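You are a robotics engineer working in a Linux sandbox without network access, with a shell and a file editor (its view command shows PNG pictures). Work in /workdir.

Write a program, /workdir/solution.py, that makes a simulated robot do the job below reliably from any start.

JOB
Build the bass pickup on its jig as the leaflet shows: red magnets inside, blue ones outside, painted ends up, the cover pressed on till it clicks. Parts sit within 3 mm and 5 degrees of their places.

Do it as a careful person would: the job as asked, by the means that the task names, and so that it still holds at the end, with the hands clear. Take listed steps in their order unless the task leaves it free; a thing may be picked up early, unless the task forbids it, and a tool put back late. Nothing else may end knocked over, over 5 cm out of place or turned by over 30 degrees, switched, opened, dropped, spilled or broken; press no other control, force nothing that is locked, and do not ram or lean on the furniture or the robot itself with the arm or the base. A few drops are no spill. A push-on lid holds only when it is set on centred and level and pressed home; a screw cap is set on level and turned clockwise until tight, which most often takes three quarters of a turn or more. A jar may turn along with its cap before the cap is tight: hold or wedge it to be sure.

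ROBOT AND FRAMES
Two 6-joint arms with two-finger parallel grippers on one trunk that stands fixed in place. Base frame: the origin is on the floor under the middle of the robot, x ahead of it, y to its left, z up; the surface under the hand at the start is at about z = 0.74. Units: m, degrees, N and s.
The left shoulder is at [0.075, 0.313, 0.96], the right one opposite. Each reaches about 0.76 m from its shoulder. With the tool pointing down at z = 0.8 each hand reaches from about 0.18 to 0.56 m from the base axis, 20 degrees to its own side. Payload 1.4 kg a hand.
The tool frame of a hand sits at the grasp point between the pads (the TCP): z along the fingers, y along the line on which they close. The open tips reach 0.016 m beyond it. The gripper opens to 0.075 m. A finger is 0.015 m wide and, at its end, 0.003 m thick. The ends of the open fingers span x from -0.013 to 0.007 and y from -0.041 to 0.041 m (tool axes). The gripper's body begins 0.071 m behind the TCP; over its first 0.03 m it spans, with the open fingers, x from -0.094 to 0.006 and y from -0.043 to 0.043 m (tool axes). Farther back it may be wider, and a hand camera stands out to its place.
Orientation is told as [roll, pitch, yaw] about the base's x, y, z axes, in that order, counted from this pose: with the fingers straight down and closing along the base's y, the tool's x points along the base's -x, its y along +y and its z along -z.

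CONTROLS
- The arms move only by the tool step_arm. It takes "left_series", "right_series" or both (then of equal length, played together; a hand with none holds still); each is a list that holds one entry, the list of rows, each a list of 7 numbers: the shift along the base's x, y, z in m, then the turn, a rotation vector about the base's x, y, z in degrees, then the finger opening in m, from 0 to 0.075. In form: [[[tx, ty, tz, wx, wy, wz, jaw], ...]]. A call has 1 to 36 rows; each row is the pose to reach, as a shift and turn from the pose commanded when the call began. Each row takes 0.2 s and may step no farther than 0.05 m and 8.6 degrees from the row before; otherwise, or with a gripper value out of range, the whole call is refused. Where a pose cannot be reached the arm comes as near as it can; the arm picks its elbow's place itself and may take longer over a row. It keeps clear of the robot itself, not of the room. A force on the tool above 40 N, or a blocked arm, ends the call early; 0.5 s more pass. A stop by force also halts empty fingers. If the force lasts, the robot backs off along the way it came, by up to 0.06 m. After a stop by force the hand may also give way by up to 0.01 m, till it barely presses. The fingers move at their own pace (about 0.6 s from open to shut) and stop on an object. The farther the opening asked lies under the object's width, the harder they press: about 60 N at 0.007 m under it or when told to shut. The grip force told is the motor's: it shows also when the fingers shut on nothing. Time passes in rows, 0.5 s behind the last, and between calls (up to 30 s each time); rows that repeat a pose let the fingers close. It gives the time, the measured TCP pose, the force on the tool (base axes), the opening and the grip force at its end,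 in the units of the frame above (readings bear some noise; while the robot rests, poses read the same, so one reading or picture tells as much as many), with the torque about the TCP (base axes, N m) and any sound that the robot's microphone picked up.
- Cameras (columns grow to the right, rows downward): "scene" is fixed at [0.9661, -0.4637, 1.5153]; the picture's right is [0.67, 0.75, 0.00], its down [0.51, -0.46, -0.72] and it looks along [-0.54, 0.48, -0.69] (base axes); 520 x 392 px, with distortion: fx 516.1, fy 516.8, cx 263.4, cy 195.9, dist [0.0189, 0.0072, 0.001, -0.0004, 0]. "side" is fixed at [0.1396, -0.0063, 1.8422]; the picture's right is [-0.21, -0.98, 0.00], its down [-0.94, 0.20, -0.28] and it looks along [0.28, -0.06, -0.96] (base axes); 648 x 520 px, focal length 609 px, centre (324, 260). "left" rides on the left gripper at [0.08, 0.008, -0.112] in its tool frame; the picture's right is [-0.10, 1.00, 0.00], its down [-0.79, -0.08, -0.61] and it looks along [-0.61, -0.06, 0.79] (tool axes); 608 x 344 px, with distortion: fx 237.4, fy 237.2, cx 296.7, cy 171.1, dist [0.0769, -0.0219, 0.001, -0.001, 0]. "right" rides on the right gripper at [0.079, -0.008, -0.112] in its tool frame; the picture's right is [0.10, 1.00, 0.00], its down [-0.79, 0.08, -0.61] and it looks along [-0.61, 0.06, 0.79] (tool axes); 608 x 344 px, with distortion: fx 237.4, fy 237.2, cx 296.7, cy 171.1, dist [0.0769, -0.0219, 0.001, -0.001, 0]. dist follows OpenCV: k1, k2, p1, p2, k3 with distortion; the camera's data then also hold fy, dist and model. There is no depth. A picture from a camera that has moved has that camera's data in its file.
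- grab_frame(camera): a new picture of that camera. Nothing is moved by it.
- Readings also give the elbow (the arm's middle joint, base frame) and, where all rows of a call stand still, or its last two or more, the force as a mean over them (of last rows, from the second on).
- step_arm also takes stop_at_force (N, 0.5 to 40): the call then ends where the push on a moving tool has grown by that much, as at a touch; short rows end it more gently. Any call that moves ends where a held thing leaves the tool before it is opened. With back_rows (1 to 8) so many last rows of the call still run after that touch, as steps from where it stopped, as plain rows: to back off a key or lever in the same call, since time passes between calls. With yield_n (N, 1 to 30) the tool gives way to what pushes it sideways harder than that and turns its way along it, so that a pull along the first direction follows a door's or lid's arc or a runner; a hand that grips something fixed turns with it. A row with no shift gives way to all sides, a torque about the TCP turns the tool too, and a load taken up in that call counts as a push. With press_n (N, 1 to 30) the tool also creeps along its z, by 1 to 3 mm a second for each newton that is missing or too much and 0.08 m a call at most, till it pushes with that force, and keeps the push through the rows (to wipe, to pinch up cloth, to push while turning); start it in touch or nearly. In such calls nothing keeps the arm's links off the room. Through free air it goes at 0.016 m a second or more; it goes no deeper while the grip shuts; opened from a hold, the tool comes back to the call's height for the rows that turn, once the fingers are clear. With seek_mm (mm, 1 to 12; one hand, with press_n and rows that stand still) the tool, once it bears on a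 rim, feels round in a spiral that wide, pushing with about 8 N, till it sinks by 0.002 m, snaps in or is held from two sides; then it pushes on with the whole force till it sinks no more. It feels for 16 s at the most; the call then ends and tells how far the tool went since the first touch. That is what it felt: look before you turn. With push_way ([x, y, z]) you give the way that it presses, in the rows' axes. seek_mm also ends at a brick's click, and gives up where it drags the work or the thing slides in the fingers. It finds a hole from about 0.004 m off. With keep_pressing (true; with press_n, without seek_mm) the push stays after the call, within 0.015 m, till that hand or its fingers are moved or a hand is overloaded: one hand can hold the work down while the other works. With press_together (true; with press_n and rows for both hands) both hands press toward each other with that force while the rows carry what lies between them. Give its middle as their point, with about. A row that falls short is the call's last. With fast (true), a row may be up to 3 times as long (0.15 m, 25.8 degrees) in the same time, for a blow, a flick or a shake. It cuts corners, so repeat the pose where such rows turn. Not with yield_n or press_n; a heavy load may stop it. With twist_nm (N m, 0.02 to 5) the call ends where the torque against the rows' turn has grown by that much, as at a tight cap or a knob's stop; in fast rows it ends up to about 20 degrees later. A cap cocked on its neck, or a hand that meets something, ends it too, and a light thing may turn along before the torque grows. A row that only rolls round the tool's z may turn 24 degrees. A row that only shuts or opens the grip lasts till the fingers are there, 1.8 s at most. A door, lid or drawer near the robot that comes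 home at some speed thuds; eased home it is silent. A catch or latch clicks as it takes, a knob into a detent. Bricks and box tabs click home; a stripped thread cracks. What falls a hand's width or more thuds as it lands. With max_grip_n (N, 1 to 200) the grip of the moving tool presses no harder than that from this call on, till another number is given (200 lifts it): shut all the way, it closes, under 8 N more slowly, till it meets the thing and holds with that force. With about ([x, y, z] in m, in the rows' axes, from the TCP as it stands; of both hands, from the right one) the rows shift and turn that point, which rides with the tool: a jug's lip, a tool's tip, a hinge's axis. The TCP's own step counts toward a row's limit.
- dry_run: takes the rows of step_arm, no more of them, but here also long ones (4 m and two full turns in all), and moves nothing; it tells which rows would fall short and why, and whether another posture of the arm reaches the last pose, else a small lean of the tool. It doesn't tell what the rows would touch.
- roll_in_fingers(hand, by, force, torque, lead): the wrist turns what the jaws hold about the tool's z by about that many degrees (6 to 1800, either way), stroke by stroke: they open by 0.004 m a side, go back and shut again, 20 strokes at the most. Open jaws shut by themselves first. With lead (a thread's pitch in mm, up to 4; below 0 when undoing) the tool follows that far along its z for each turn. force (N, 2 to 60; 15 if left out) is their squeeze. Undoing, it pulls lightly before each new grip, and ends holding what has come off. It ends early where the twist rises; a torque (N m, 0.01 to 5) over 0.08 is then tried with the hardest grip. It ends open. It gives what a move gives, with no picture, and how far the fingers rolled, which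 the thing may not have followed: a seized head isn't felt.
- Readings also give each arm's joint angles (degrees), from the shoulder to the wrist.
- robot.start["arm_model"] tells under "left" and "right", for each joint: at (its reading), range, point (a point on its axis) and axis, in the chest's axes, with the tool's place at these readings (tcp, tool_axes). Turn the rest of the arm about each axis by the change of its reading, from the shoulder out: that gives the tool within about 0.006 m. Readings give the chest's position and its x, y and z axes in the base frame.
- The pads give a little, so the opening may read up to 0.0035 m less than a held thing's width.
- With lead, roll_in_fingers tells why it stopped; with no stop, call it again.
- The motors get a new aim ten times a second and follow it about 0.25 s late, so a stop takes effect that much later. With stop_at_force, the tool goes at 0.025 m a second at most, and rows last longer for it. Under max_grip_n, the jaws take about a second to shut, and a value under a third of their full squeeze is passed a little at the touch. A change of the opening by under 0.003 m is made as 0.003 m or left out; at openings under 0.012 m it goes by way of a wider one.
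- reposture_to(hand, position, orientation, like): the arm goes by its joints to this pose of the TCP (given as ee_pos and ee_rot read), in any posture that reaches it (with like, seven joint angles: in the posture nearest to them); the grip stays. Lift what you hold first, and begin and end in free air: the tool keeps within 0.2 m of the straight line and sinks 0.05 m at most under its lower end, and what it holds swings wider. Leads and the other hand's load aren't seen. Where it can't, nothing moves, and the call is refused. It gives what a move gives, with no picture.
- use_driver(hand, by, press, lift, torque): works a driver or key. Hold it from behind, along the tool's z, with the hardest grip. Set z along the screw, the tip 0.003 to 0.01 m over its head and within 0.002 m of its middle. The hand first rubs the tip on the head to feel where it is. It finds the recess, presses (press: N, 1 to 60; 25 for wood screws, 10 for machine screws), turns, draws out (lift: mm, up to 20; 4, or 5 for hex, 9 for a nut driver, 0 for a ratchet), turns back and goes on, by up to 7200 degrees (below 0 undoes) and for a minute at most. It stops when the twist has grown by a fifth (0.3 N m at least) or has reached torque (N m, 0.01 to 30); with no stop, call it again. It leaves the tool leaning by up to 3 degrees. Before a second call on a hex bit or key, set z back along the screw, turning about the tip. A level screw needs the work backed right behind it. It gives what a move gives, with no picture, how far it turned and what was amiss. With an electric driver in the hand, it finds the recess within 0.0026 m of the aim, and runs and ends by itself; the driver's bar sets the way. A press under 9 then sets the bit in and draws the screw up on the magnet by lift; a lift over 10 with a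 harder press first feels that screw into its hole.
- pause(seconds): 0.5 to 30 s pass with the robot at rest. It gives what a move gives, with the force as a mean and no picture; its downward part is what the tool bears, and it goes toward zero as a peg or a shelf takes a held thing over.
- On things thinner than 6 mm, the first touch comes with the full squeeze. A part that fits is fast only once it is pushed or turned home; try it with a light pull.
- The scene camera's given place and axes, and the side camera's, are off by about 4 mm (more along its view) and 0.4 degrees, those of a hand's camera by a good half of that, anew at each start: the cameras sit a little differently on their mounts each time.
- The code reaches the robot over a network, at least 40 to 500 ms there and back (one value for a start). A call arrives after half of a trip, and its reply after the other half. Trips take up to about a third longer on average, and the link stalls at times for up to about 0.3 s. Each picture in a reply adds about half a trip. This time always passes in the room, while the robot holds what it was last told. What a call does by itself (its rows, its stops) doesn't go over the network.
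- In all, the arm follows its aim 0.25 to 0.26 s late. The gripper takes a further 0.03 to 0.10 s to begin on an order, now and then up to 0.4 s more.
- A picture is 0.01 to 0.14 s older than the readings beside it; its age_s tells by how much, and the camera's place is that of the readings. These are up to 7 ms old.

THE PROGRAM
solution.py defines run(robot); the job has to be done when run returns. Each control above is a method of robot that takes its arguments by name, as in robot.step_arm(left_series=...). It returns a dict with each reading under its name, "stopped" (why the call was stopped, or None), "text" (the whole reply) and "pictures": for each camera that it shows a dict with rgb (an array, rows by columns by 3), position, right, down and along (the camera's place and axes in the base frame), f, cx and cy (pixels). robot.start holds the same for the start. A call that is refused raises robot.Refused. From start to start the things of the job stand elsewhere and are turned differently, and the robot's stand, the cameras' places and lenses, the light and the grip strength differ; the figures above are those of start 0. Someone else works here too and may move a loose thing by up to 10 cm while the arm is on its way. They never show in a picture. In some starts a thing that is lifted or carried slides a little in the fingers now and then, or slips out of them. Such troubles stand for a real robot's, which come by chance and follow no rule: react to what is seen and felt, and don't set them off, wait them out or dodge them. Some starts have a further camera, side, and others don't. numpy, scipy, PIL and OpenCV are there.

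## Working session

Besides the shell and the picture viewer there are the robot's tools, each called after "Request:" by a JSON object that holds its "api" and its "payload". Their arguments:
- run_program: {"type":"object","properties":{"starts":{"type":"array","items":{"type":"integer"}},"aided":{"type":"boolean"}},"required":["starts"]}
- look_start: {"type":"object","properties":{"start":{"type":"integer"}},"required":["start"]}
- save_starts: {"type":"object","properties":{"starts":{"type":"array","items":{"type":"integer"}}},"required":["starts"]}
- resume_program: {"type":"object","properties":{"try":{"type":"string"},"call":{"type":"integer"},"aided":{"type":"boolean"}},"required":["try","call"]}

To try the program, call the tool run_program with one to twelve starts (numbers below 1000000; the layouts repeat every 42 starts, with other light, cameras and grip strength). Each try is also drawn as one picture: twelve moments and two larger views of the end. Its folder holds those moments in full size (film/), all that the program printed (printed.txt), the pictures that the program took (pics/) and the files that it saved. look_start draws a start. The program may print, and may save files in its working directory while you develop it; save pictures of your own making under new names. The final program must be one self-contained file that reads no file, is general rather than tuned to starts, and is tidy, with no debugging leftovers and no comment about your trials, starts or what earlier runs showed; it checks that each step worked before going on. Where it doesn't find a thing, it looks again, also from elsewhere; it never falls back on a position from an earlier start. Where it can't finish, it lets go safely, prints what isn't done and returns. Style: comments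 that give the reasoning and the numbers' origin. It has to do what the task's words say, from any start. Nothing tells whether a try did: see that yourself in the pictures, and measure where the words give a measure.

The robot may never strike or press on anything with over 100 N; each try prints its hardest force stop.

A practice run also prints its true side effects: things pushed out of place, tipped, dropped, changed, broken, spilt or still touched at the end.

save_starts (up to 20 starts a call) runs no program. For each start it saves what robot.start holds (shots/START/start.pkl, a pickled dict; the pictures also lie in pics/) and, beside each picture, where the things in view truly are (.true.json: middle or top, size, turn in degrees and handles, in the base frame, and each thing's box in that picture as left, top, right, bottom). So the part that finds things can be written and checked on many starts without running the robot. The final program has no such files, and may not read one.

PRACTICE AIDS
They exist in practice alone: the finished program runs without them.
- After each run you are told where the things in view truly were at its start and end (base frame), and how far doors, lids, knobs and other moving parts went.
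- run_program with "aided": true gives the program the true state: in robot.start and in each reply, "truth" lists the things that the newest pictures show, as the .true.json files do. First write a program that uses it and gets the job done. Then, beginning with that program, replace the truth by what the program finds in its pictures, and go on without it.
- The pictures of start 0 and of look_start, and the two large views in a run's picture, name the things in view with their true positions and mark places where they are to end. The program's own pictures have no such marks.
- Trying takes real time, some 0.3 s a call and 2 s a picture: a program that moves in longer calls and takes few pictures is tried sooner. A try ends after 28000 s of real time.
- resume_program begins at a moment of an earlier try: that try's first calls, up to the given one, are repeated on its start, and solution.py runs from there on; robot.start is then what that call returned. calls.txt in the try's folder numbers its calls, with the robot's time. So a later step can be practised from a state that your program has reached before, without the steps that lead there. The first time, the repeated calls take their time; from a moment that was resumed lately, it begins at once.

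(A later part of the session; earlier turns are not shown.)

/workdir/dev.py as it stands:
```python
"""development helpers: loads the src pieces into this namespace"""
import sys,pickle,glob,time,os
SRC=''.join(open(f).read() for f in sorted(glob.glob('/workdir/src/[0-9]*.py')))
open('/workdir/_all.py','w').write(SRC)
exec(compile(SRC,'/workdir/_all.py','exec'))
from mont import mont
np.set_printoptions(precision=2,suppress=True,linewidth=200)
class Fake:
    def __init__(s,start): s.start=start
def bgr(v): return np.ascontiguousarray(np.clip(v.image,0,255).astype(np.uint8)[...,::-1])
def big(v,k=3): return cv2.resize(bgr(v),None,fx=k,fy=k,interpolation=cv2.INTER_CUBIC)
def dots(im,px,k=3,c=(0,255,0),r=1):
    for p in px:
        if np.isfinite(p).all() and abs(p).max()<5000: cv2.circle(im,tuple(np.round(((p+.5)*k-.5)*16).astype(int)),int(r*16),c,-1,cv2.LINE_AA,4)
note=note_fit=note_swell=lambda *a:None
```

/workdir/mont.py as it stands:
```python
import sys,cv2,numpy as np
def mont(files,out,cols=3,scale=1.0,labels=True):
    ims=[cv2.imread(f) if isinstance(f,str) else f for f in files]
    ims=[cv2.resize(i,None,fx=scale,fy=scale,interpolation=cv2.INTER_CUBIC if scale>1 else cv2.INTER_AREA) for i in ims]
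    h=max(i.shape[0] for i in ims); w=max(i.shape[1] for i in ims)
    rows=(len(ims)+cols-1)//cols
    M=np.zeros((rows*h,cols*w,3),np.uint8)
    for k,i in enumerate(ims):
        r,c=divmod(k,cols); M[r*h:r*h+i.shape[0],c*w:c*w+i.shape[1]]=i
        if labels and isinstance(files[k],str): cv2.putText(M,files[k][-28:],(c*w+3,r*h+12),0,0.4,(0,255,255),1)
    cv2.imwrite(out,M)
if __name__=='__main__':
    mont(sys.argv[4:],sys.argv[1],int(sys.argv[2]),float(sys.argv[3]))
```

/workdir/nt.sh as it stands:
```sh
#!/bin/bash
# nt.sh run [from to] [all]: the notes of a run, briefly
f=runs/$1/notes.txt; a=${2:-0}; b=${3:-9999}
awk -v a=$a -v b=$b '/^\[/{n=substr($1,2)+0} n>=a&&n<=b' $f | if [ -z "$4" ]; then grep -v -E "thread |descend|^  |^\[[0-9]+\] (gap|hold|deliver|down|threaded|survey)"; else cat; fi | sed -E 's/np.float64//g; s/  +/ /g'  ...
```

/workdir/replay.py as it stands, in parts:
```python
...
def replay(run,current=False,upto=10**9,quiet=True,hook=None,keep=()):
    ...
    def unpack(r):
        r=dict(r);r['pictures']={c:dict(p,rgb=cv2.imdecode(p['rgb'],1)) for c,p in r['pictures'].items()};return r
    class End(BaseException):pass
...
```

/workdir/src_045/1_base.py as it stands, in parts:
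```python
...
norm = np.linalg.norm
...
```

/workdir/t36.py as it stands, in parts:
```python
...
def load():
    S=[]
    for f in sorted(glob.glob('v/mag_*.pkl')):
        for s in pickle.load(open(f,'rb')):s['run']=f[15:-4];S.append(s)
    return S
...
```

View /workdir/runs/048_start288/film.png

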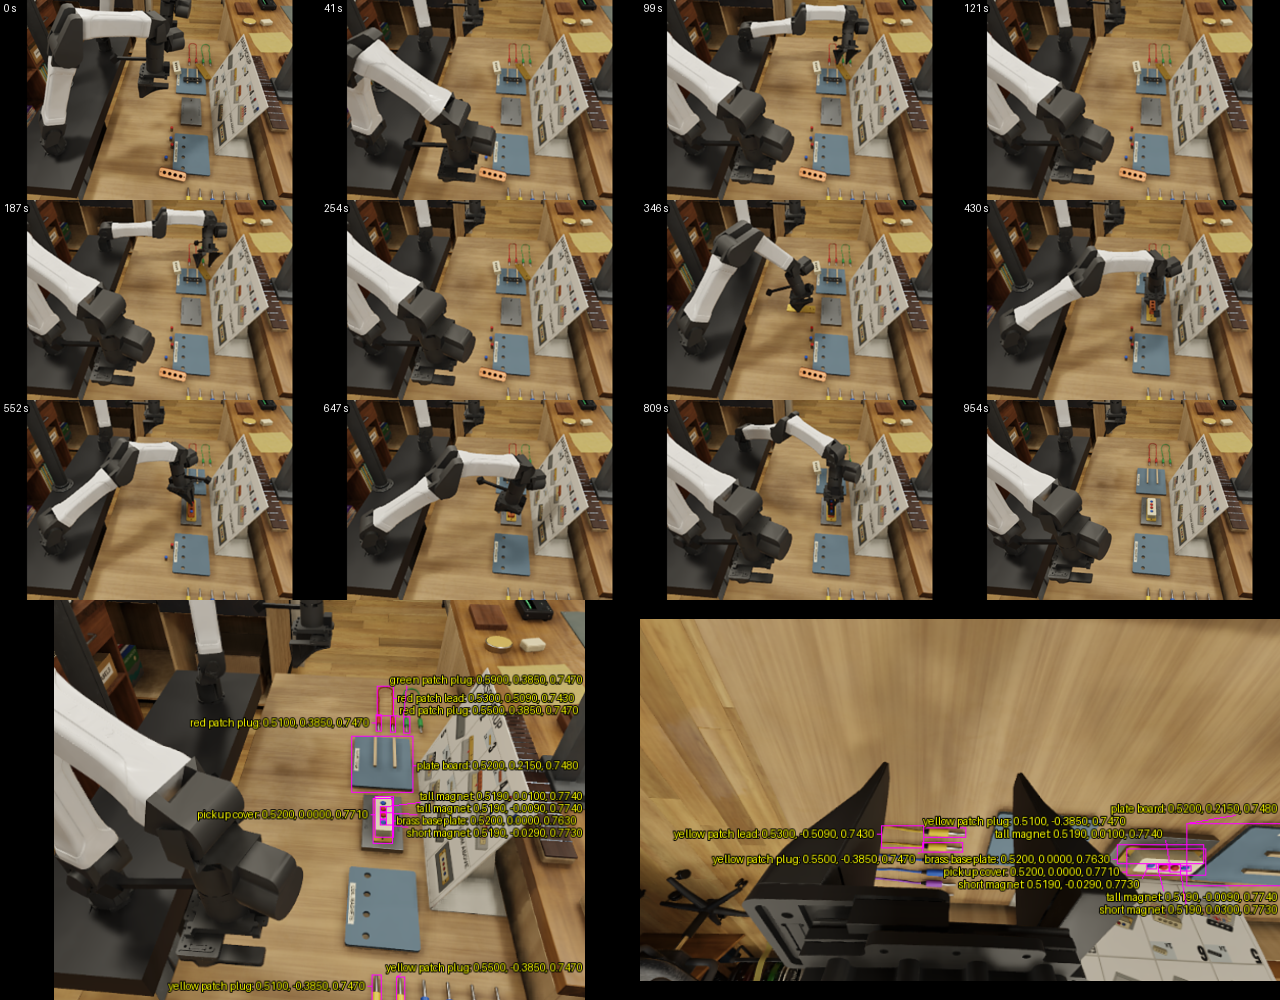

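```bash
cd /workdir && cat > t88.py <<'E'
import pickle,numpy as np,sys
np.set_printoptions(precision=1,suppress=True,linewidth=200)
L=pickle.load(open('runs/048_start288/log.pkl','rb'))
for k in list(range(29,34))+list(range(48,64)):
    n,kw,r=L[k]
    if n=='grab_frame': print(k,n);continue
    s=''
    if n=='step_arm':
        rows=np.array(kw.get('left_series',kw.get('right_series'))[0]);s=f"{list(kw)} rows {len(rows)} last {rows[-1]*[1e3,1e3,1e3,1,1,1,1e3]}"
    else: s=str(kw)[:200]
    print(k,n,s)
    print('    t',r['t'],'pos',np.array(r['left_ee_pos'])*1e3,'rot',r['left_ee_rot'],'q',r['left_joint angles'],'F',r['left_wrist_force'],r['stopped'])
    if r['stopped']: print(r['text'][:600]); print(rows[:8]*[1e3,1e3,1e3,1,1,1,1e3])
print(L[0][2]['arm_model']['left']['range'])
E
python t88.py; ./nt.sh 048_start288 0 80 a | grep -v slabs
```

```text
29 grab_frame
30 step_arm ['left_series'] rows 22 last [275.5 291.9 -51.2 -20.1 -20.5 -63.3  54.2]
    t 99.4 pos [592.6 309.7 821.5] rot [-4.5, -30.7, -65.5] q [-6.3, 70.5, 0.0, 30.4, 73.3, 59.5, -71.5] F [-2.7, -1.3, -1.3] None
31 grab_frame
32 step_arm ['left_series'] rows 4 last [ 1.9  0.3 -4.3  0.9 -0.3  0.2 59.8]
    t 101.5 pos [590.  308.9 816.1] rot [-5.4, -30.5, -65.1] q [-6.2, 71.2, 0.0, 30.4, 73.6, 59.4, -71.5] F [0.2, 0.4, -1.2] None
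33 step_arm ['left_series'] rows 5 last [-2.7  2.7 -0.5 -0.2  1.2 -0.2 59.8]
    t 103.2 pos [601.6 311.1 818.1] rot [-2.4, -31.3, -66.6] q [-6.3, 71.5, 0.0, 29.3, 71.6, 59.4, -71.5] F [-7.4, -1.5, -1.5] None
48 grab_frame
49 step_arm ['right_series'] rows 11 last [-138.8  -60.6   47.9   -0.3    1.2   -0.1   75. ]
    t 166.6 pos [267.8 409.3 940.4] rot [3.9, -2.7, -2.8] q [-21.6, -2.7, 0.0, 116.0, 62.6, 92.5, -24.3] F [-0.5, 1.1, 0.0] None
50 reposture_to {'hand': 'left', 'position': [0.2705695261018283, 0.41008172294984807, 0.9409814839000935], 'orientation': [3.997597864327308, -3.028316076222321, -2.808489654528955], 'like': [-21.5, -2.4, 0.0, 115.5
    t 167.5 pos [268.2 409.5 940.1] rot [3.9, -2.8, -2.7] q [-21.6, -2.6, 0.0, 116.0, 62.5, 92.4, -24.3] F [-0.2, -0.9, -1.2] None
51 step_arm ['left_series'] rows 21 last [ 315.7  -95.4 -111.   -21.9  -15.8  -64.5   54.2]
    t 172.4 pos [619.  323.4 843.7] rot [4.7, -28.9, -69.8] q [-6.2, 70.2, 0.0, 26.1, 71.0, 63.4, -71.8] F [-4.1, 0.5, -0.8] None
52 grab_frame
53 step_arm ['left_series'] rows 5 last [33.9  9.4  8.6  1.6 -8.6  0.8 59.8]
    t 175.0 pos [606.2 323.1 814.3] rot [0.3, -27.8, -67.6] q [-6.3, 71.7, 0.0, 29.2, 70.4, 63.4, -71.8] F [-4.8, -1.4, -2.0] None
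54 step_arm ['left_series'] rows 5 last [-16.8  -0.9 -24.5  -0.6   5.2  -0.4  59.8]
    t 176.9 pos [581.4 321.3 765.7] rot [-6.9, -25.8, -64.3] q [-6.4, 75.0, 0.0, 33.5, 69.6, 63.4, -71.8] F [1.7, 0.4, -1.3] stopped in row 5 (left hand): the arm was blocked (hand on something outside); the commanded pose is now the measured one
t: 176.9
left_ee_pos: [0.5814, 0.3213, 0.7657]
left_ee_rot: [-6.9, -25.8, -64.3]
left_wrist_force: [1.7, 0.4, -1.3]
left_moment: [-0.01, 0.05, 0.02]
left_finger_gap: 0.0601
left_grip_force: 0.0
left_joint angles: [-6.4, 75.0, 0.0, 33.5, 69.6, 63.4, -71.8]
left_elbow: [0.3332, 0.331, 1.028]
right_ee_pos: [0.2719, -0.405, 0.9402]
right_ee_rot: [-1.0, -3.1, -1.9]
right_wrist_force: [0.4, 0.5, 0.0]
right_moment: [-0.02, 0.01, 0.01]
right_finger_gap: 0.0749
right_grip_force: 0.0
right_joint angles: [-22.7, -1.2, 0.0, 114.4, 63.6, 89.9, -20.7]
right_elbow: [0.0729, -0.306, 1.2239]
left joints allow 
[[-17.5  -1.2 -29.2  -0.7   5.4   0.1  59.8]
 [-16.9  -0.9 -26.2  -0.6   5.2  -0.4  59.8]
 [-16.9  -0.9 -24.9  -0.6   5.2  -0.4  59.8]
 [-16.8  -0.9 -24.5  -0.6   5.2  -0.4  59.8]
 [-16.8  -0.9 -24.5  -0.6   5.2  -0.4  59.8]]
55 reposture_to {'hand': 'left', 'position': [0.5815110908322387, 0.3214192499802143, 0.765668935294148], 'orientation': [-6.905655207710408, -25.819932315018427, -64.25797091139165], 'like': [-6.4, 75.0, 0.0, 33.5, 
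    t 177.8 pos [575.2 320.5 753.3] rot [-8.9, -25.2, -63.4] q [-6.4, 76.9, 0.0, 32.6, 70.5, 63.4, -71.8] F [5.2, 1.2, -0.8] None
56 step_arm ['left_series'] rows 4 last [ -6.2  -0.7 -12.6  -0.2   1.9  -0.   66.1]
    t 179.3 pos [585.4 322.1 767.7] rot [-6.4, -26.0, -64.5] q [-6.4, 76.1, 0.0, 31.0, 70.5, 63.4, -71.8] F [-0.1, -0.1, 0.5] None
57 step_arm ['left_series'] rows 6 last [ 8.2  4.9 20.8  0.1 -1.2 -0.2 66.1]
    t 181.2 pos [604.6 324.  787.7] rot [-1.9, -29.7, -66.4] q [-7.2, 74.7, 0.0, 29.6, 68.6, 61.0, -72.2] F [-1.9, 0.4, 2.2] stopped in row 6 (left hand): the arm was blocked (hand on something outside); the commanded pose is now the measured one
t: 181.2
left_ee_pos: [0.6046, 0.324, 0.7877]
left_ee_rot: [-1.9, -29.7, -66.4]
left_wrist_force: [-1.9, 0.4, 2.2]
left_moment: [0.01, -0.14, 0.07]
left_finger_gap: 0.0659
left_grip_force: 0.0
left_joint angles: [-7.2, 74.7, 0.0, 29.6, 68.6, 61.0, -72.2]
left_elbow: [0.332, 0.334, 1.03]
right_ee_pos: [0.272, -0.4049, 0.9402]
right_ee_rot: [-1.1, -3.1, -1.9]
right_wrist_force: [-0.8, -0.3, -0.1]
right_moment: [0.03, 0.02, 0.03]
right_finger_gap: 0.0749
right_grip_force: 0.0
right_joint angles: [-22.6, -1.2, 0.0, 114.4, 63.6, 89.9, -20.7]
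right_elbow: [0.0729, -0.306, 1.2239]
left joints allow a
[[ 6.5  3.9  9.3  0.1 -1.2 -0.2 66.1]
 [ 7.5  4.4 15.4  0.1 -1.2 -0.2 66.1]
 [ 8.   4.7 18.9  0.1 -1.2 -0.2 66.1]
 [ 8.2  4.9 20.4  0.1 -1.2 -0.2 66.1]
 [ 8.2  4.9 20.8  0.1 -1.2 -0.2 66.1]
 [ 8.2  4.9 20.8  0.1 -1.2 -0.2 66.1]]
58 reposture_to {'hand': 'left', 'position': [0.6043595262298309, 0.324681412142032, 0.7876139692209806], 'orientation': [-1.9363297677171631, -29.729893963067216, -66.31788018883806], 'like': [-7.2, 74.7, 0.0, 29.6,
    t 182.1 pos [595.2 324.  773. ] rot [-4.6, -29.0, -65.0] q [-7.3, 76.0, 0.0, 30.3, 69.1, 61.0, -72.3] F [-2.0, 0.2, -1.2] None
59 step_arm ['left_series'] rows 4 last [ -9.1  -0.2 -15.1  -0.3   2.4   0.   71.9]
    t 183.6 pos [594.2 324.  768. ] rot [-5.2, -28.9, -64.7] q [-7.3, 76.8, 0.0, 29.8, 69.3, 61.0, -72.2] F [2.1, -0.1, 0.4] None
60 step_arm ['left_series'] rows 6 last [-3.5  3.4  2.  -0.2  1.7 -0.1 71.9]
    t 185.9 pos [598.3 325.6 780.2] rot [-3.9, -32.1, -65.9] q [-8.3, 74.7, 0.0, 31.8, 68.2, 58.1, -73.7] F [2.7, 0.9, 0.5] stopped in row 6 (left hand): the arm was blocked (hand on something outside); the commanded pose is now the measured one
t: 185.9
left_ee_pos: [0.5983, 0.3256, 0.7802]
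left_ee_rot: [-3.9, -32.1, -65.9]
left_wrist_force: [2.7, 0.9, 0.5]
left_moment: [0.02, 0.07, -0.02]
left_finger_gap: 0.0722
left_grip_force: 0.1
left_joint angles: [-8.3, 74.7, 0.0, 31.8, 68.2, 58.1, -73.7]
left_elbow: [0.3322, 0.339, 1.03]
right_ee_pos: [0.272, -0.4049, 0.9402]
right_ee_rot: [-1.0, -3.1, -1.9]
right_wrist_force: [0.6, 0.4, 0.1]
right_moment: [0.0, -0.02, 0.03]
right_finger_gap: 0.0749
right_grip_force: 0.0
right_joint angles: [-22.6, -1.2, 0.0, 114.4, 63.6, 89.9, -20.7]
right_elbow: [0.0729, -0.306, 1.2239]
left joints allow a t
[[-5.   2.6 -9.6 -0.2  1.7 -0.1 71.9]
 [-4.1  3.  -3.4 -0.2  1.7 -0.1 71.9]
 [-3.6  3.3  0.1 -0.2  1.7 -0.1 71.9]
 [-3.5  3.4  1.6 -0.2  1.7 -0.1 71.9]
 [-3.5  3.4  2.  -0.2  1.7 -0.1 71.9]
 [-3.5  3.4  2.  -0.2  1.7 -0.1 71.9]]
61 reposture_to {'hand': 'left', 'position': [0.5980994275994826, 0.3261703116593683, 0.7798912595284518], 'orientation': [-3.9914681568421297, -32.07413060666381, -65.76126598493232], 'like': [-8.3, 74.7, 0.0, 31.8,
    t 186.8 pos [591.5 325.4 766. ] rot [-6.3, -31.5, -64.6] q [-8.3, 76.6, 0.0, 31.1, 69.0, 58.1, -73.8] F [3.6, 1.1, -1.1] None
62 step_arm ['left_series'] rows 4 last [ -6.3  -0.9 -14.   -0.3   1.9  -0.1  75. ]
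    t 188.2 pos [595.8 326.6 772.5] rot [-5.1, -31.8, -65.1] q [-8.4, 76.2, 0.0, 30.4, 69.1, 58.1, -73.8] F [1.1, 0.3, 0.6] None
63 step_arm ['left_series'] rows 6 last [ 1.9  5.  13.6 -0.   0.2 -0.  75. ]
    t 190.3 pos [585.5 326.2 768.1] rot [-7.7, -32.1, -63.6] q [-8.8, 75.2, 0.0, 33.6, 69.1, 57.1, -74.0] F [-29.7, -6.4, 4.8] None
[[-148.0, 173.0], [-88.0, 118.0], [0.0, 0.0], [2.0, 175.0], [-88.0, 88.0], [2.0, 178.0], [-118.0, 118.0]]
[15] survey 
 jig [509.90 -1.40 740.00] -90 0 
 plate board [508.80 213.90 740.00] -90 0 
 magnet board [ 511.10 -216.60 740.00] -90 0 
 baseplate [572.80 290.70 751.60] -66 11 
 top plate [515.10 210.90 756.90] -180 1 
 cover [431.90 305.00 746.90] -81 12 
 blue magnet [ 430.00 -162.10 740.00] 0 0 
 red magnet [ 435.90 -194.90 740.00] 0 0 
 red magnet [ 429.70 -112.80 740.00] 0 0 
 blue magnet [ 417.80 -250.10 740.00] 0 0
[29] survey 
 jig [505.70 -3.40 740.00] -90 0 
 plate board [505.10 211.90 740.00] -90 0 
 magnet board [ 506.50 -218.60 740.00] -90 0 
 baseplate [569.20 288.60 751.60] -66 11 
 coil [ 441.40 -307.90 749.80] -8 38 
 top plate [511.40 208.90 756.90] -180 1 
 cover [428.30 303.10 747.20] -81 12 
 blue magnet [ 425.50 -163.90 740.00] -0 0 
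 red magnet [ 431.30 -196.70 740.00] -0 0 
 red magnet [ 425.30 -114.70 740.00] -0 0 
 blue magnet [ 413.10 -251.90 740.00] -0 0
[29] route baseplate left c8.1 lean-36 x-10 z4.8 yaw-65
[31] TROUBLE the baseplate is not where it was
[48] survey 
 jig [504.70 -2.70 740.00] -90 0 
 plate board [503.70 212.70 740.00] -90 0 
 magnet board [ 505.80 -217.80 740.00] -90 0 
 baseplate [567.80 289.30 751.50] -66 11 
 coil [ 441.10 -307.40 749.10] -8 37 
 top plate [510.10 209.80 756.80] -180 1 
 cover [426.70 303.60 747.20] -81 12 
 blue magnet [ 424.60 -163.30 740.00] 0 0 
 red magnet [ 424.40 -113.80 740.00] 0 0 
 red magnet [ 431.00 -196.10 740.00] 0 0 
 blue magnet [ 412.50 -251.40 740.00] 0 0
[48] route baseplate left c8.3 lean-32 x-18 z4.4 yaw-65
[52] TROUBLE the baseplate is not where it was
[54] !! stopped in row 5 (left hand): the arm was blocked (hand on something outside); the commanded pose is now the measured one | ['stops so far: 1'
[54] TROUBLE the left arm stopped short: stopped in row 5 (left hand): the arm was blocked (hand on something outside); the commanded pose is now the 
[57] !! stopped in row 6 (left hand): the arm was blocked (hand on something outside); the commanded pose is now the measured one | ['stops so far: 2'
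[57] TROUBLE the left arm stopped short: stopped in row 6 (left hand): the arm was blocked (hand on something outside); the commanded pose is now the 
[60] !! stopped in row 6 (left hand): the arm was blocked (hand on something outside); the commanded pose is now the measured one | ['stops so far: 3'
[60] TROUBLE the left arm stopped short: stopped in row 6 (left hand): the arm was blocked (hand on something outside); the commanded pose is now the 
[78] survey 
 jig [504.10 -2.20 740.00] -90 0 
 plate board [502.80 212.90 740.00] -90 0 
 magnet board [ 505.70 -217.30 740.00] -90 0 
 baseplate [564.30 284.40 751.90] -65 11 
 coil [ 441.70 -307.50 748.00] -8 37 
 top plate [510.10 210.00 756.80] 180 1 
 cover [426.00 303.90 747.10] -81 12 
 blue magnet [ 424.20 -162.70 740.00] 0 0 
 red magnet [ 424.10 -113.70 740.00] 0 0 
 red magnet [ 430.60 -195.70 740.00] 0 0 
 blue magnet [ 412.10 -250.90 740.00] 0 0
[78] route baseplate left c14.4 lean16 x-10 z2.5 yaw115 ->rest [370.00 0.00]
```

```bash
cd /workdir && cat > t89.py <<'E'
"""for every free move: final aim (joints) against final reading, by elbow angle"""
import pickle,glob,sys,numpy as np
g={'__name__':'sol'}
exec(compile(''.join(open(f).read() for f in sorted(glob.glob('src/[0-9]*.py'))+['devwrap.py']),'sol','exec'),g)
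from scipy.spatial.transform import Rotation as Rt
out=[]
runs=sorted(glob.glob('runs/03[0-9]_*/log.pkl')+glob.glob('runs/04[0-9]_*/log.pkl'))
for f in runs[int(sys.argv[1])::2]:
    L=pickle.load(open(f,'rb'))
    cmd={}
    for k,(n,kw,r) in enumerate(L):
        if n=='reposture_to':
            cmd[kw['hand']]=(np.array(kw['position'])*1e3,Rt.from_euler('xyz',kw['orientation'],degrees=True))
        elif n=='step_arm':
            h='left' if 'left_series' in kw else 'right'
            rows=np.array(kw[h+'_series'][0])
            if h in cmd:
                p,R=cmd[h];cmd[h]=(p+rows[-1,:3]*1e3,Rt.from_rotvec(rows[-1,3:6],degrees=True)*R)
                out.append((f.split('/')[1],k,h,len(rows),np.array(r[h+'_ee_pos'])*1e3-cmd[h][0],np.array(r[h+'_joint angles']),np.array(r[h+'_wrist_force']),r['stopped'],r[h+'_grip_force'],np.array(r[h+'_ee_pos'])*1e3,np.linalg.norm(rows[-1,:3])*1e3))
            if r['stopped'] or 'out of reach' in r['text']: cmd={}
pickle.dump(out,open(f'm{sys.argv[1]}.pkl','wb'))
E
(timeout 550 python t89.py 0 & timeout 550 python t89.py 1; wait); cat > t90.py <<'E'
import pickle,numpy as np
np.set_printoptions(precision=1,suppress=True,linewidth=200)
D=sum([pickle.load(open(f'm{i}.pkl','rb')) for i in (0,1)],[]);print(len(D),len({d[0] for d in D}))
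F=[d for d in D if d[9][2]>800 and d[10]>40]
e=np.array([np.linalg.norm(d[4]) for d in F]);q=np.array([d[5][3] for d in F])
for a,b in zip([0,26,30,33,36,40,45,50,60,80],[26,30,33,36,40,45,50,60,80,180]):
    m=(q>=a)&(q<b)
    if m.any():print(a,b,m.sum(),np.percentile(e[m],[10,50,90,100]))
for d in sorted(D,key=lambda d:d[5][3])[:70]:print(d[0],d[1],d[2],d[3],d[4],d[5],d[6],(d[7] or '')[:50])
E
python t90.py
```

```text
28416 120
0 26 5 [ 8.2 12.1 13.6 14.5]
26 30 13 [ 7.7 10.8 18.7 36.5]
30 33 16 [ 9.1 18.5 23.3 24.8]
33 36 51 [ 6.9 11.6 23.6 25.2]
36 40 254 [ 6.6 13.8 23.9 40.1]
40 45 767 [ 6.9 15.  23.7 83.1]
45 50 994 [  6.4  14.4  22.9 272.3]
50 60 1313 [ 5.9 14.1 22.3 83. ]
60 80 1997 [  5.1   8.9  19.4 182.4]
80 180 4597 [  3.1   5.9   9.6 219.4]
034_start44 250 right 4 [2.2 0.7 6.7] [ 17.9  81.5   0.   16.4  73.8  64.  107.6] [-1.9 -0.5 -0.4] 
034_start44 222 right 5 [2.8 0.9 5.8] [ 17.8  82.6   0.   17.2  70.7  63.6 107.7] [-0.5 -0.9  0.7] 
034_start44 249 right 6 [3.6 0.9 9.8] [ 17.9  81.3   0.   18.3  72.9  64.  107.7] [-2.6 -0.7  0.5] 
043_start227 288 left 4 [-14.1  10.9 -29.5] [ 38.9  77.9   0.   18.4  77.6  74.8 -48.7] [-1.7  0.9 -2.6] 
035_start43 718 right 6 [ -4.6  -1.3 -12.8] [-33.4  84.1   0.   19.4  56.7  85.3  -2.5] [ 2.1 -0.9 -0.9] 
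034_start44 220 right 4 [ 6.4  2.5 12.8] [ 17.8  82.    0.   19.8  69.7  63.6 107.7] [-1.8 -0.8  1.4] 
035_start43 720 right 4 [ 3.8 -2.   4.2] [-33.4  83.4   0.   20.1  55.6  85.1  -2.4] [ 1.  -0.3  2.8] 
035_start44 621 right 4 [2.  1.5 8.5] [ 23.7  67.7   0.   20.3  70.6  69.7 -40.8] [-2.4 -0.9 -0.2] 
040_start44 108 right 8 [1.3 1.6 7.6] [ 12.4  67.3   0.   21.9  75.8  81.8 -20.6] [-4.2 -0.3 -1.2] 
040_start44 109 right 4 [-1.6  0.2 -1.8] [ 12.4  67.3   0.   22.2  75.9  81.9 -20.6] [ 1.1  0.4 -0.3] 
035_start44 620 right 7 [2.4 0.9 8.1] [ 23.7  67.6   0.   22.3  69.8  69.7 -40.8] [-3.1 -1.6  0.4] 
043_start227 287 left 7 [-1.4 -2.5  4.2] [ 38.8  72.8   0.   22.3  73.1  74.8 -48.7] [-3.   2.8  0. ] 
035_start43 716 right 7 [-7.   6.5 -8.1] [-33.7  83.8   0.   22.6  54.8  85.5  -2.7] [ 0.8 -0.8  0.1] 
034_start60 27 left 23 [ 1.5  6.6 -1.5] [ 33.7  69.6   0.   22.8  66.7  71.  -52.5] [-2.7  1.3 -2. ] 
035_start43 721 right 5 [ 0.4 -0.4  0.3] [-33.4  81.8   0.   23.4  53.6  85.1  -2.4] [-2.   1.8 -0.2] 
041_start205 54 right 20 [ 0.7 -5.7 10.9] [  4.4  74.5   0.   23.6  83.4 106.3 -87.5] [-0.9 -0.1 -0.3] 
034_start44 219 right 14 [ 0.3 -0.1 -0.7] [ 17.9  75.1   0.   24.6  67.9  64.1 107.7] [-2.1 -1.3 -0.6] 
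034_start44 245 right 14 [-2.  -0.5 -6.9] [ 17.9  75.4   0.   24.6  67.8  64.  107.6] [-1.8 -1.5  0.5] 
041_start205 53 right 19 [ 0.7 -4.6  8.9] [  2.2  72.8   0.   24.7  83.5 108.6  -1.9] [-3.6 -0.7  0.7] 
034_start44 243 right 14 [3.8 1.3 8.9] [ 17.9  74.8   0.   24.7  67.2  64.  107.6] [-2.3 -0.7 -0.2] 
040_start44 745 right 8 [2.4 1.4 8.5] [ 15.8  66.1   0.   25.2  73.2  50.5 -69.4] [-1.6 -0.3  0.7] 
040_start60 31 left 6 [ 0.9 -0.1  8.1] [19.7 63.5  0.  25.2 72.  88.6 -8.8] [-3.5  1.  -0.4] 
040_start60 32 left 4 [-0.1  0.5  0.2] [19.6 63.5  0.  25.2 72.1 88.6 -8.8] [-0.1  0.3 -0.7] 
034_start44 248 right 4 [1.3 0.7 2. ] [ 18.   79.5   0.   25.7  67.2  64.  107.7] [-2.4 -0.8  0.9] 
034_start51 204 right 22 [ -2.5  -1.5 -11.7] [23.8 68.5  0.  25.8 82.  90.6 -5.6] [ 3.8  2.1 -0.4] 
048_start288 51 left 21 [32.7  8.7 13.7] [ -6.2  70.2   0.   26.1  71.   63.4 -71.8] [-4.1  0.5 -0.8] 
035_start43 722 right 4 [ 0.4 -0.5  5. ] [-33.4  80.    0.   26.1  52.2  85.1  -2.4] [-4.   1.4  0.4] 
032_start39 348 left 8 [ 0.8 -0.8  8.2] [ 34.   68.5   0.   26.2  66.5  70.6 -51.5] [-3.2  1.7 -0.9] 
040_start44 746 right 4 [-4.5 -0.4 -5.7] [ 15.8  66.1   0.   26.3  73.5  50.5 -69.4] [ 0.4  0.4 -0.8] 
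034_start44 217 right 14 [1.7 1.2 7.2] [ 17.9  74.1   0.   26.6  66.8  64.1 107.7] [1.1 0.3 0.2] 
034_start44 246 right 4 [ 1.   1.5 12.3] [ 18.   79.2   0.   26.6  67.   64.  107.7] [-1.  -0.7  0.5] 
040_start60 2321 right 8 [-1.8 -1.3 -6.9] [  36.8   69.9    0.    26.8   83.5   98.6 -111.5] [-1.4 -1.  -0.9] 
035_start43 712 right 33 [ 7.6  1.1 17.6] [-31.4  72.8   0.   26.8  56.6  92.    6.3] [-0.2  0.2  0.9] 
038_start20 415 right 12 [ 3.7 -2.6  9. ] [32.8 71.9  0.  27.1 52.8 91.8  0.9] [-3.5 -3.1 -0.3] 
040_start43 641 right 5 [19.4 19.9 29.2] [ 22.8  82.2   0.   27.1  50.3  54.  -44. ] [3.6 1.9 5.7] 
040_start60 2782 right 8 [-0.6 -0.4 -1.5] [  38.9   70.6    0.    27.2   82.7  104.4 -110.4] [-1.5 -1.8 -0.4] 
030_start45 353 left 4 [ 2.5 -0.7  3.2] [ 25.7  71.4   0.   27.3  61.1  64.1 -61.6] [-1.7  0.8  0.3] 
032_start37 48 right 7 [1.9 0.9 4.5] [  4.3  77.1   0.   27.6  77.5 106.6 -87.4] [-3.1 -0.7 -0.6] 
040_start42 770 left 27 [1.4 5.6 8.8] [ 24.5  67.1   0.   27.9  73.1  62.2 -53.7] [-3.4  1.4 -0.5] 
038_start20 512 left 22 [ 8.9  4.  13.3] [ 17.4  71.2   0.   28.1  68.3  57.5 -65.9] [-0.4  0.2  0.2] 
041_start205 51 right 22 [ 1.7 -0.8  9.1] [ -0.1  70.1   0.   28.2  82.1 110.7  88.5] [-4.  -0.3  0. ] 
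040_start43 662 right 29 [ 5.7 -3.1 11.6] [ 23.7  73.5   0.   28.4  62.2  57.  -46.9] [2.7 0.  0.4] 
032_start37 42 right 22 [-0.5 -1.5  7.1] [  4.3  72.6   0.   28.5  81.8 106.  -87.7] [-4.6 -1.5  0.1] 
048_start288 34 left 4 [ -4.5  -0.9 -12.5] [ -6.3  73.3   0.   28.5  72.4  59.4 -71.5] [ 3.4 -0.4 -1.1] 
030_start18 31 left 23 [-4.1  9.8 -3. ] [ 34.   66.8   0.   28.5  64.9  71.2 -53.4] [-4.   3.2 -2.8] 
034_start44 213 right 14 [4.1 1.8 8.7] [ 17.8  73.4   0.   28.6  64.7  64.2 107.7] [-2.8 -0.5  0.8] 
034_start44 215 right 14 [-2.7 -1.1 -8.4] [ 17.9  74.    0.   28.6  65.6  64.1 107.7] [3.6 0.7 0.1] 
040_start43 644 right 8 [ -4.1   2.  -16.4] [ 22.7  78.    0.   28.7  51.2  53.4 -44.1] [ 2.8  0.4 -1. ] 
042_start219 176 right 22 [ -3.2  -3.1 -10.5] [23.5 66.7  0.  28.8 80.1 90.  -5.9] [-1.7 -2.2 -1.4] 
030_start45 352 left 8 [ 1.9 -0.8  8.2] [ 25.7  71.    0.   28.8  60.6  64.1 -61.6] [-3.7  2.2 -0.2] 
034_start44 241 right 14 [-0.4  0.5  1. ] [ 17.9  73.8   0.   28.9  65.3  64.  107.6] [-0.4  0.5 -0.3] 
030_start45 343 left 22 [5.1 5.  5.8] [ 25.7  70.5   0.   29.1  60.5  63.9 -61.2] [-2.8  1.3 -0.2] 
048_start288 53 left 5 [-14.   -1.  -24.3] [ -6.3  71.7   0.   29.2  70.4  63.4 -71.8] [-4.8 -1.4 -2. ] 
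040_start43 642 right 4 [-0.3  2.5 -1.3] [ 22.9  81.4   0.   29.2  48.4  53.6 -43.9] [2.4 1.6 1.2] 
048_start288 33 left 5 [11.7 -1.6 -2.6] [ -6.3  71.5   0.   29.3  71.6  59.4 -71.5] [-7.4 -1.5 -1.5] 
043_start235 210 right 23 [-1.4 -1.   6. ] [23.2 66.9  0.  29.4 83.7 91.5 -0.1] [-3.  -1.  -0.7] 
048_start288 57 left 6 [21.1 -1.6 13.8] [ -7.2  74.7   0.   29.6  68.6  61.  -72.2] [-1.9  0.4  2.2] stopped in row 6 (left hand): the arm was blocked 
040_start43 667 right 8 [ -0.4   2.7 -12. ] [ 25.   75.1   0.   29.7  63.8  56.7 -46. ] [ 2.6  2.  -0.9] 
048_start288 59 left 4 [-1.1 -0.5 -4.5] [ -7.3  76.8   0.   29.8  69.3  61.  -72.2] [ 2.1 -0.1  0.4] 
043_start228 27 left 23 [-0.5 10.8 -0.7] [ 33.7  65.7   0.   29.9  62.5  71.3 -53.2] [-4.2  1.7 -2.5] 
040_start60 403 right 4 [1.  0.4 3. ] [ 37.8  68.8   0.   30.1  82.3 105.2 -95.3] [-1.2 -1.  -0.3] 
038_start20 429 right 4 [0.5 0.4 1.5] [32.9 71.3  0.  30.2 50.2 92.3  0.6] [-3.9 -1.6 -0.4] 
040_start43 685 right 30 [ 3.5 -5.2  9.4] [ 23.4  72.7   0.   30.3  59.5  54.9 -44.5] [-1.6 -0.6  1.5] 
032_start37 44 right 8 [2.9 1.4 9.8] [  4.2  75.9   0.   30.4  76.  106.4 -88. ] [-1.3  0.3  0.8] 
048_start288 30 left 22 [ 1.9  0.  -3.9] [ -6.3  70.5   0.   30.4  73.3  59.5 -71.5] [-2.7 -1.3 -1.3] 
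048_start288 32 left 4 [-2.6 -1.1 -5.1] [ -6.2  71.2   0.   30.4  73.6  59.4 -71.5] [ 0.2  0.4 -1.2] 
048_start288 62 left 4 [4.  1.3 6.6] [ -8.4  76.2   0.   30.4  69.1  58.1 -73.8] [1.1 0.3 0.6] 
038_start20 428 right 8 [ 1.4 -0.6  3.7] [32.9 71.3  0.  30.6 50.  92.2  0.6] [-3.9 -1.9  0.6] 
030_start104 367 left 4 [ 1.8 -0.6  1.2] [ 18.3  71.9   0.   30.8  65.5  59.2 -63.8] [-3.2  1.2 -0.2] 
040_start60 402 right 8 [-0.6 -0.6 -3.2] [ 37.8  68.8   0.   30.9  81.9 105.2 -95.2] [-1.9 -1.6 -0.8] 
```

```bash
cd /workdir && cat > t91.py <<'E'
from replay import *
import numpy as np
def hook(g):
    ol=g['Arm'].look
    def look(self):
        v=ol(self)
        if self.name=='left' and g['_STATE']['calls'] in (4,8,19,31,52,80,87,91):print(g['_STATE']['calls'],'q',(self.q/g['DEG']).round(1),'bias',(self.bias.values/g['DEG']).round(1),(self.sag.values/g['DEG']).round(1),'lags',(self.lags/g['DEG']).round(2).tolist())
        return v
    g['Arm'].look=look
g=replay('048_start288',upto=92,hook=hook)
L=g['L']
for k in (31,52):
    p=L[k][2]['pictures']['left'];print(k,{a:b for a,b in p.items() if a!='rgb'});print(L[k][2]['text'][:700])
print(L[54][2]['text'])
E
timeout 550 python t91.py; python mont.py v/a.png 1 0.8 runs/048_start288/fits/031.jpg runs/048_start288/fits/052.jpg
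```

```text
31 q [ -6.30  70.60  30.40  73.40  59.50 -71.50] bias [-1.20  0.80 -1.00  4.30 -2.20  1.90] [-0.00 -0.00  0.00  0.00  0.00  0.00] lags [[0.36, 1.37, 0.99, 0.7, 0.76, 0.61], [0.47, 0.77, 0.9, 0.92, 0.71, 0.71]]
52 q [ -6.20  70.80  26.10  70.40  63.50 -71.80] bias [-1.20  0.60 -0.40  4.10 -2.10  1.90] [ 0.10  0.00  0.00  0.00 -0.10 -0.00] lags [[0.32, 1.11, 1.6, 0.54, 0.74, 0.52], [0.41, 1.66, 0.54, 1.4, 0.68, 0.69]]
87 q [ -5.40  71.60  43.50  66.10  78.30 107.00] bias [-1.00  1.40 -1.60  4.60 -2.10  1.50] [ 0.30 -0.20  0.20  0.30 -0.20  0.20] lags [[0.24, 1.11, 1.6, 0.57, 0.74, 0.5], [0.44, 2.34, 0.63, 1.4, 0.74, 0.64]]
91 q [ -5.80  70.40  44.60  66.00  78.60 107.00] bias [-1.00  1.30 -1.50  4.60 -2.10  1.60] [ 0.50  0.10  0.10  0.00 -0.20  0.20] lags [[0.24, 1.2, 1.41, 0.57, 0.74, 0.5], [0.44, 2.34, 0.63, 1.17, 0.74, 0.64]]
31 {'position': array([0.56, 0.43, 0.88]), 'right': array([ 0.95,  0.30, -0.01]), 'down': array([ 0.12, -0.34,  0.93]), 'along': array([ 0.27, -0.89, -0.36]), 'f': 237.4, 'cx': 296.7, 'cy': 171.1, 'fy': 237.2, 'dist': array([ 0.08, -0.02,  0.00, -0.00,  0.00]), 'model': 'radial', 'age_s': 0.023}
taken
52 {'position': array([0.58, 0.44, 0.90]), 'right': array([0.95, 0.30, 0.12]), 'down': array([ 0.01, -0.42,  0.91]), 'along': array([ 0.32, -0.86, -0.40]), 'f': 237.4, 'cx': 296.7, 'cy': 171.1, 'fy': 237.2, 'dist': array([ 0.08, -0.02,  0.00, -0.00,  0.00]), 'model': 'radial', 'age_s': 0.042}
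taken
t: 176.9
left_ee_pos: [0.5814, 0.3213, 0.7657]
left_ee_rot: [-6.9, -25.8, -64.3]
left_wrist_force: [1.7, 0.4, -1.3]
left_moment: [-0.01, 0.05, 0.02]
left_finger_gap: 0.0601
left_grip_force: 0.0
left_joint angles: [-6.4, 75.0, 0.0, 33.5, 69.6, 63.4, -71.8]
left_elbow: [0.3332, 0.331, 1.028]
right_ee_pos: [0.2719, -0.405, 0.9402]
right_ee_rot: [-1.0, -3.1, -1.9]
right_wrist_force: [0.4, 0.5, 0.0]
right_moment: [-0.02, 0.01, 0.01]
right_finger_gap: 0.0749
right_grip_force: 0.0
right_joint angles: [-22.7, -1.2, 0.0, 114.4, 63.6, 89.9, -20.7]
right_elbow: [0.0729, -0.306, 1.2239]
left joints allow a turn about the tool's z of: [40.0, -10.0]
chest position: [0.0, 0.0002, 0.9599]
chest axes: [[1.0, 0.0, 0.0], [0.0, 1.0, 0.0], [0.0, 0.0, 1.0]]
stops so far: 1
stopped in row 5 (left hand): the arm was blocked (hand on something outside); the commanded pose is now the measured one
```

View /workdir/v/a.png

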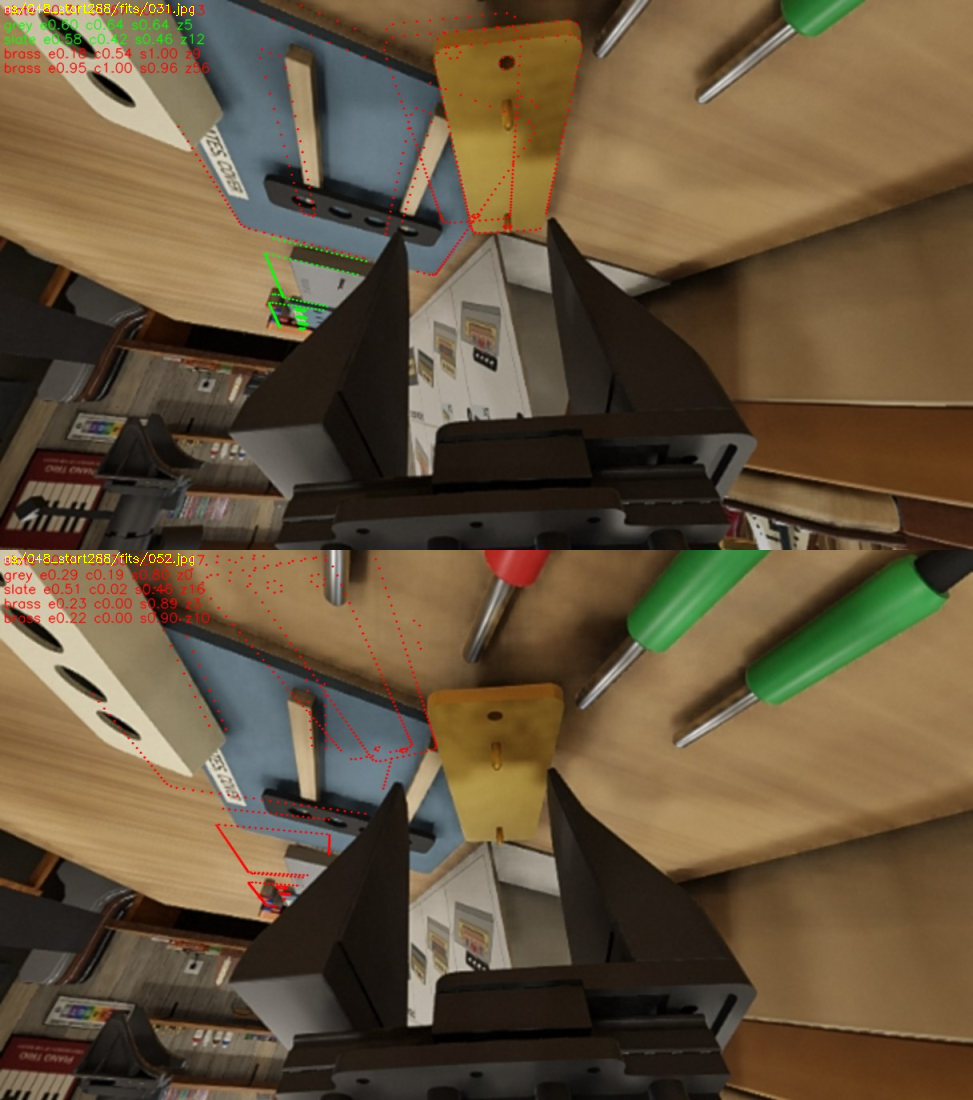

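```bash
cd /workdir && cat > t92.py <<'E'
"""drift of the camera between the end of a move and the picture after it"""
import pickle,glob,sys,numpy as np
from scipy.spatial.transform import Rotation as Rt
out=[]
runs=sorted(glob.glob('runs/03[0-9]_*/log.pkl')+glob.glob('runs/04[0-9]_*/log.pkl'))
D0=np.diag([-1.,1,-1])
def tool(r,h):return np.array(r[h+'_ee_pos'])*1e3,Rt.from_euler('xyz',r[h+'_ee_rot'],degrees=True).as_matrix()@D0
for f in runs[int(sys.argv[1])::2]:
    L=pickle.load(open(f,'rb'));rec={'left':[],'right':[]}
    for k,(n,kw,r) in enumerate(L):
        if n=='grab_frame' and L[k-1][0]=='step_arm':
            h=kw['camera'];p=r['pictures'][h];P,R=tool(L[k-1][2],h)
            rec[h].append((k,R.T@(np.array(p['position'])*1e3-P),np.array(L[k-1][2][h+'_joint angles']),P))
    for h,v in rec.items():
        if v:
            m=np.median([x[1] for x in v],0)
            out+=[(f.split('/')[1],k,h,np.linalg.norm(c-m),q,P) for k,c,q,P in v]
pickle.dump(out,open(f'm{sys.argv[1]}.pkl','wb'))
E
(timeout 550 python t92.py 0 & timeout 550 python t92.py 1; wait); cat > t93.py <<'E'
import pickle,numpy as np
np.set_printoptions(precision=1,suppress=True,linewidth=200)
F=sum([pickle.load(open(f'm{i}.pkl','rb')) for i in (0,1)],[]);print(len(F))
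e=np.array([d[3] for d in F]);q=np.array([d[4][3] for d in F])
for a,b in zip([0,26,30,33,36,40,45,50,60,80],[26,30,33,36,40,45,50,60,80,180]):
    m=(q>=a)&(q<b)
    if m.any():print(a,b,m.sum(),np.percentile(e[m],[10,50,90,99,100]))
for d in sorted(F,key=lambda d:-d[3])[:25]:print(d[0],d[1],d[2],round(d[3],1),d[4],d[5])
E
python t93.py; cat t26.py
```

```text
19796
0 26 5 [0.3 0.5 2.2 2.8 2.8]
26 30 15 [0.3 0.6 1.3 5.8 6.5]
30 33 16 [0.3 0.7 1.9 3.5 3.7]
33 36 55 [0.2 0.3 0.9 1.3 1.4]
36 40 487 [0.2 0.3 0.9 1.3 3.9]
40 45 1924 [0.2 0.4 0.8 1.6 5.9]
45 50 2909 [0.2 0.4 0.9 1.6 6.5]
50 60 4238 [0.2 0.4 0.9 1.3 3.7]
60 80 4689 [0.2 0.4 0.8 1.3 3.9]
80 180 5458 [0.2 0.3 0.7 1.2 1.9]
043_start230 303 left 6.5 [ 11.3  75.3   0.   45.1  51.6  47.4 109. ] [576.   51.2 790.4]
048_start288 52 left 6.5 [ -6.2  70.2   0.   26.1  71.   63.4 -71.8] [619.  323.4 843.7]
030_start18 46 left 5.9 [ 32.6  69.6   0.   40.2  50.5  64.1 -56. ] [523.9 -43.5 791.8]
035_start47 1013 left 5.2 [ 40.7  63.4   0.   49.1  46.7  69.  -46.2] [466.9 -89.5 804.4]
031_start24 258 left 4.6 [ 29.   61.9   0.   48.9  56.   68.7 -54. ] [513.   17.3 812.3]
032_start39 305 left 4.4 [ 33.9  65.8   0.   43.3  51.7  70.4 -51.6] [516.2 -34.9 806.8]
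033_start39 356 right 4.4 [ 24.3  62.    0.   49.8  63.4  85.4 100.7] [520.7 -30.4 813.8]
031_start25 265 right 3.9 [ 21.1  56.5   0.   63.   49.1  60.2 -64.6] [519.8 -70.8 800.3]
043_start234 173 right 3.9 [  49.3   73.3    0.    39.2   63.4  127.2 -106.7] [518.5  27.9 817.5]
031_start57 303 left 3.8 [ 34.1  61.    0.   46.6  74.3  89.7 -53.6] [467.   65.7 831.1]
042_start217 263 left 3.7 [ 34.3  55.4   0.   56.4  65.6  87.7 -58.8] [469.7  57.3 831.9]
040_start43 686 right 3.7 [ 23.4  72.7   0.   30.3  59.5  54.9 -44.5] [548.7 -12.  815.1]
034_start31 147 right 3.7 [11.3 56.6  0.  64.5 60.8 92.4 12.1] [ 481.3 -213.4  791.1]
032_start40 80 right 3.5 [ 29.9  67.4   0.   44.7  49.3  58.4 -56.5] [522.4  30.  794.8]
030_start73 319 left 3.5 [ 22.6  68.2   0.   38.   59.6  69.1 -65.5] [568.   65.1 806. ]
042_start213 109 right 3.4 [ 20.3  70.    0.   41.4  49.2  49.6 -63.3] [571.6 -27.5 796.7]
033_start39 476 right 3.4 [ 46.8  67.8   0.   45.7  39.  112.5  43.9] [493.5 110.1 790.5]
032_start40 227 left 3.1 [21.5 63.7  0.  47.6 67.6 84.5 97.9] [519.5  55.  809.2]
031_start24 303 left 3.0 [ 29.2  61.4   0.   49.1  53.2  65.1 -52.1] [516.    1.4 819.3]
031_start25 278 right 3.0 [ 26.9  62.9   0.   45.9  62.3  72.5 -60.4] [520.1 -51.8 813.4]
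043_start224 273 right 3.0 [ 41.2  62.2   0.   49.2  44.  108.8  33.2] [508.5  52.5 816.6]
033_start39 155 right 3.0 [ 27.2  57.8   0.   58.7  51.9  75.1 -60.4] [517.7 -58.1 801.1]
030_start19 270 left 3.0 [ 30.3  63.7   0.   43.7  56.7  67.8 -56. ] [520.7  -3.4 821.5]
041_start207 387 right 2.9 [ 25.2  61.9   0.   46.1  67.5  83.1 101.4] [513.7 -16.7 832.7]
034_start31 126 left 2.9 [31.7 64.5  0.  53.4 70.5 72.5 59.7] [395.9  -8.9 796.3]
"""offline planning over all layouts: t26.py [steps] [starts]"""
from dev import *
import dev
TR=pickle.load(open('truth.pkl','rb'))
def describe(r):
    T=r.tool;tip=point(r.grasp,FINGERTIP)
    return (f"{r.arm.name[0]}{min(r.cost,99):.1f} l{np.arcsin(-r.grasp[0,2]*np.sign(r.grasp[1,1]))/DEG:.0f} x{tip[0]:.0f} z{tip[2]-7.5*abs(r.grasp[0,2]):.1f}"+(f" y{tip[1]:.0f}" if abs(tip[1])>.3 else "")+(f" r{np.arcsin(r.grasp[2,1])/DEG:.0f}" if abs(r.grasp[2,1])>.01 else "")+("" if r.seat.entry else " REST"))
def setup(s):
    b=Builder(Fake(pickle.load(open(f'shots/{s}/start.pkl','rb'))));B=b.bench;P=TR[s]
    for t in [B.jig]+B.boards+B.plates:B.put(t,P[t.name].copy(),SEATED)
    M=list(P['magnets'])
    for m in B.magnets:
        k=[i for i,x in enumerate(M) if x[0]==m.shape.colour][0];c,ly,Q=M.pop(k);B.put(m,Q,SEATED)
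        if ly:m.shape=LYING_MAGNET[c];m.pose=flat(*point(Q,(0,0,11.5))[:2],TABLE,np.arctan2(-Q[1,2],-Q[0,2]))
    x,y=P['jig'][:2,3]
    B.leaflet=Thing('l',Shape((150,440,320),None));B.leaflet.pose=rigid((x+90,y,TABLE),(0,26*DEG,0))@rigid((75,0,0))
    return b
def play(s,steps):
    b=setup(s);B=b.bench;out=[]
    for name,seats in b.steps.items():
        for _ in range(12):
            free=[x for x in seats if x not in b.seated]
            if not free:break
            parts=[p for p in B.plates+B.magnets if p not in b.seated.values() and any(x.colour==p.shape.colour for x in free)]
            if name[0:3] in steps:
                r=plan(B,b.arms,parts,free,lambda sh:0);out.append(f"{r.part.shape.colour[:3]} {describe(r)}")
                if not r.seat.entry and r.cost<NEVER:
                    P=r.seat.pose;out[-1]+=f" {P[0,3]:.0f},{P[1,3]:.0f} y{np.arctan2(-P[0,1],P[1,1])/DEG:.0f}"
                    if tilt_of(P)>1:r.part.shape=UPRIGHT_MAGNET[r.part.shape.colour];P=rigid(P[:3,3]);out[-1]+=" STAND"
                    B.put(r.part,P,SEATED);continue
                part=r.part
            else:part=parts[0]
            seat=r.seat if name[0:3] in steps and r.seat.entry else [x for x in free if x.colour==part.shape.colour][0]
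            part.shape=UPRIGHT_MAGNET.get(part.shape.colour,part.shape);part.pose=seat.pose;b.seat(part,seat)
    return out
if __name__=='__main__':
    steps=sys.argv[1];S=[int(a) for a in sys.argv[2:]] or range(42)
    for s in S:print(s,' | '.join(play(s,steps)),flush=True)
```

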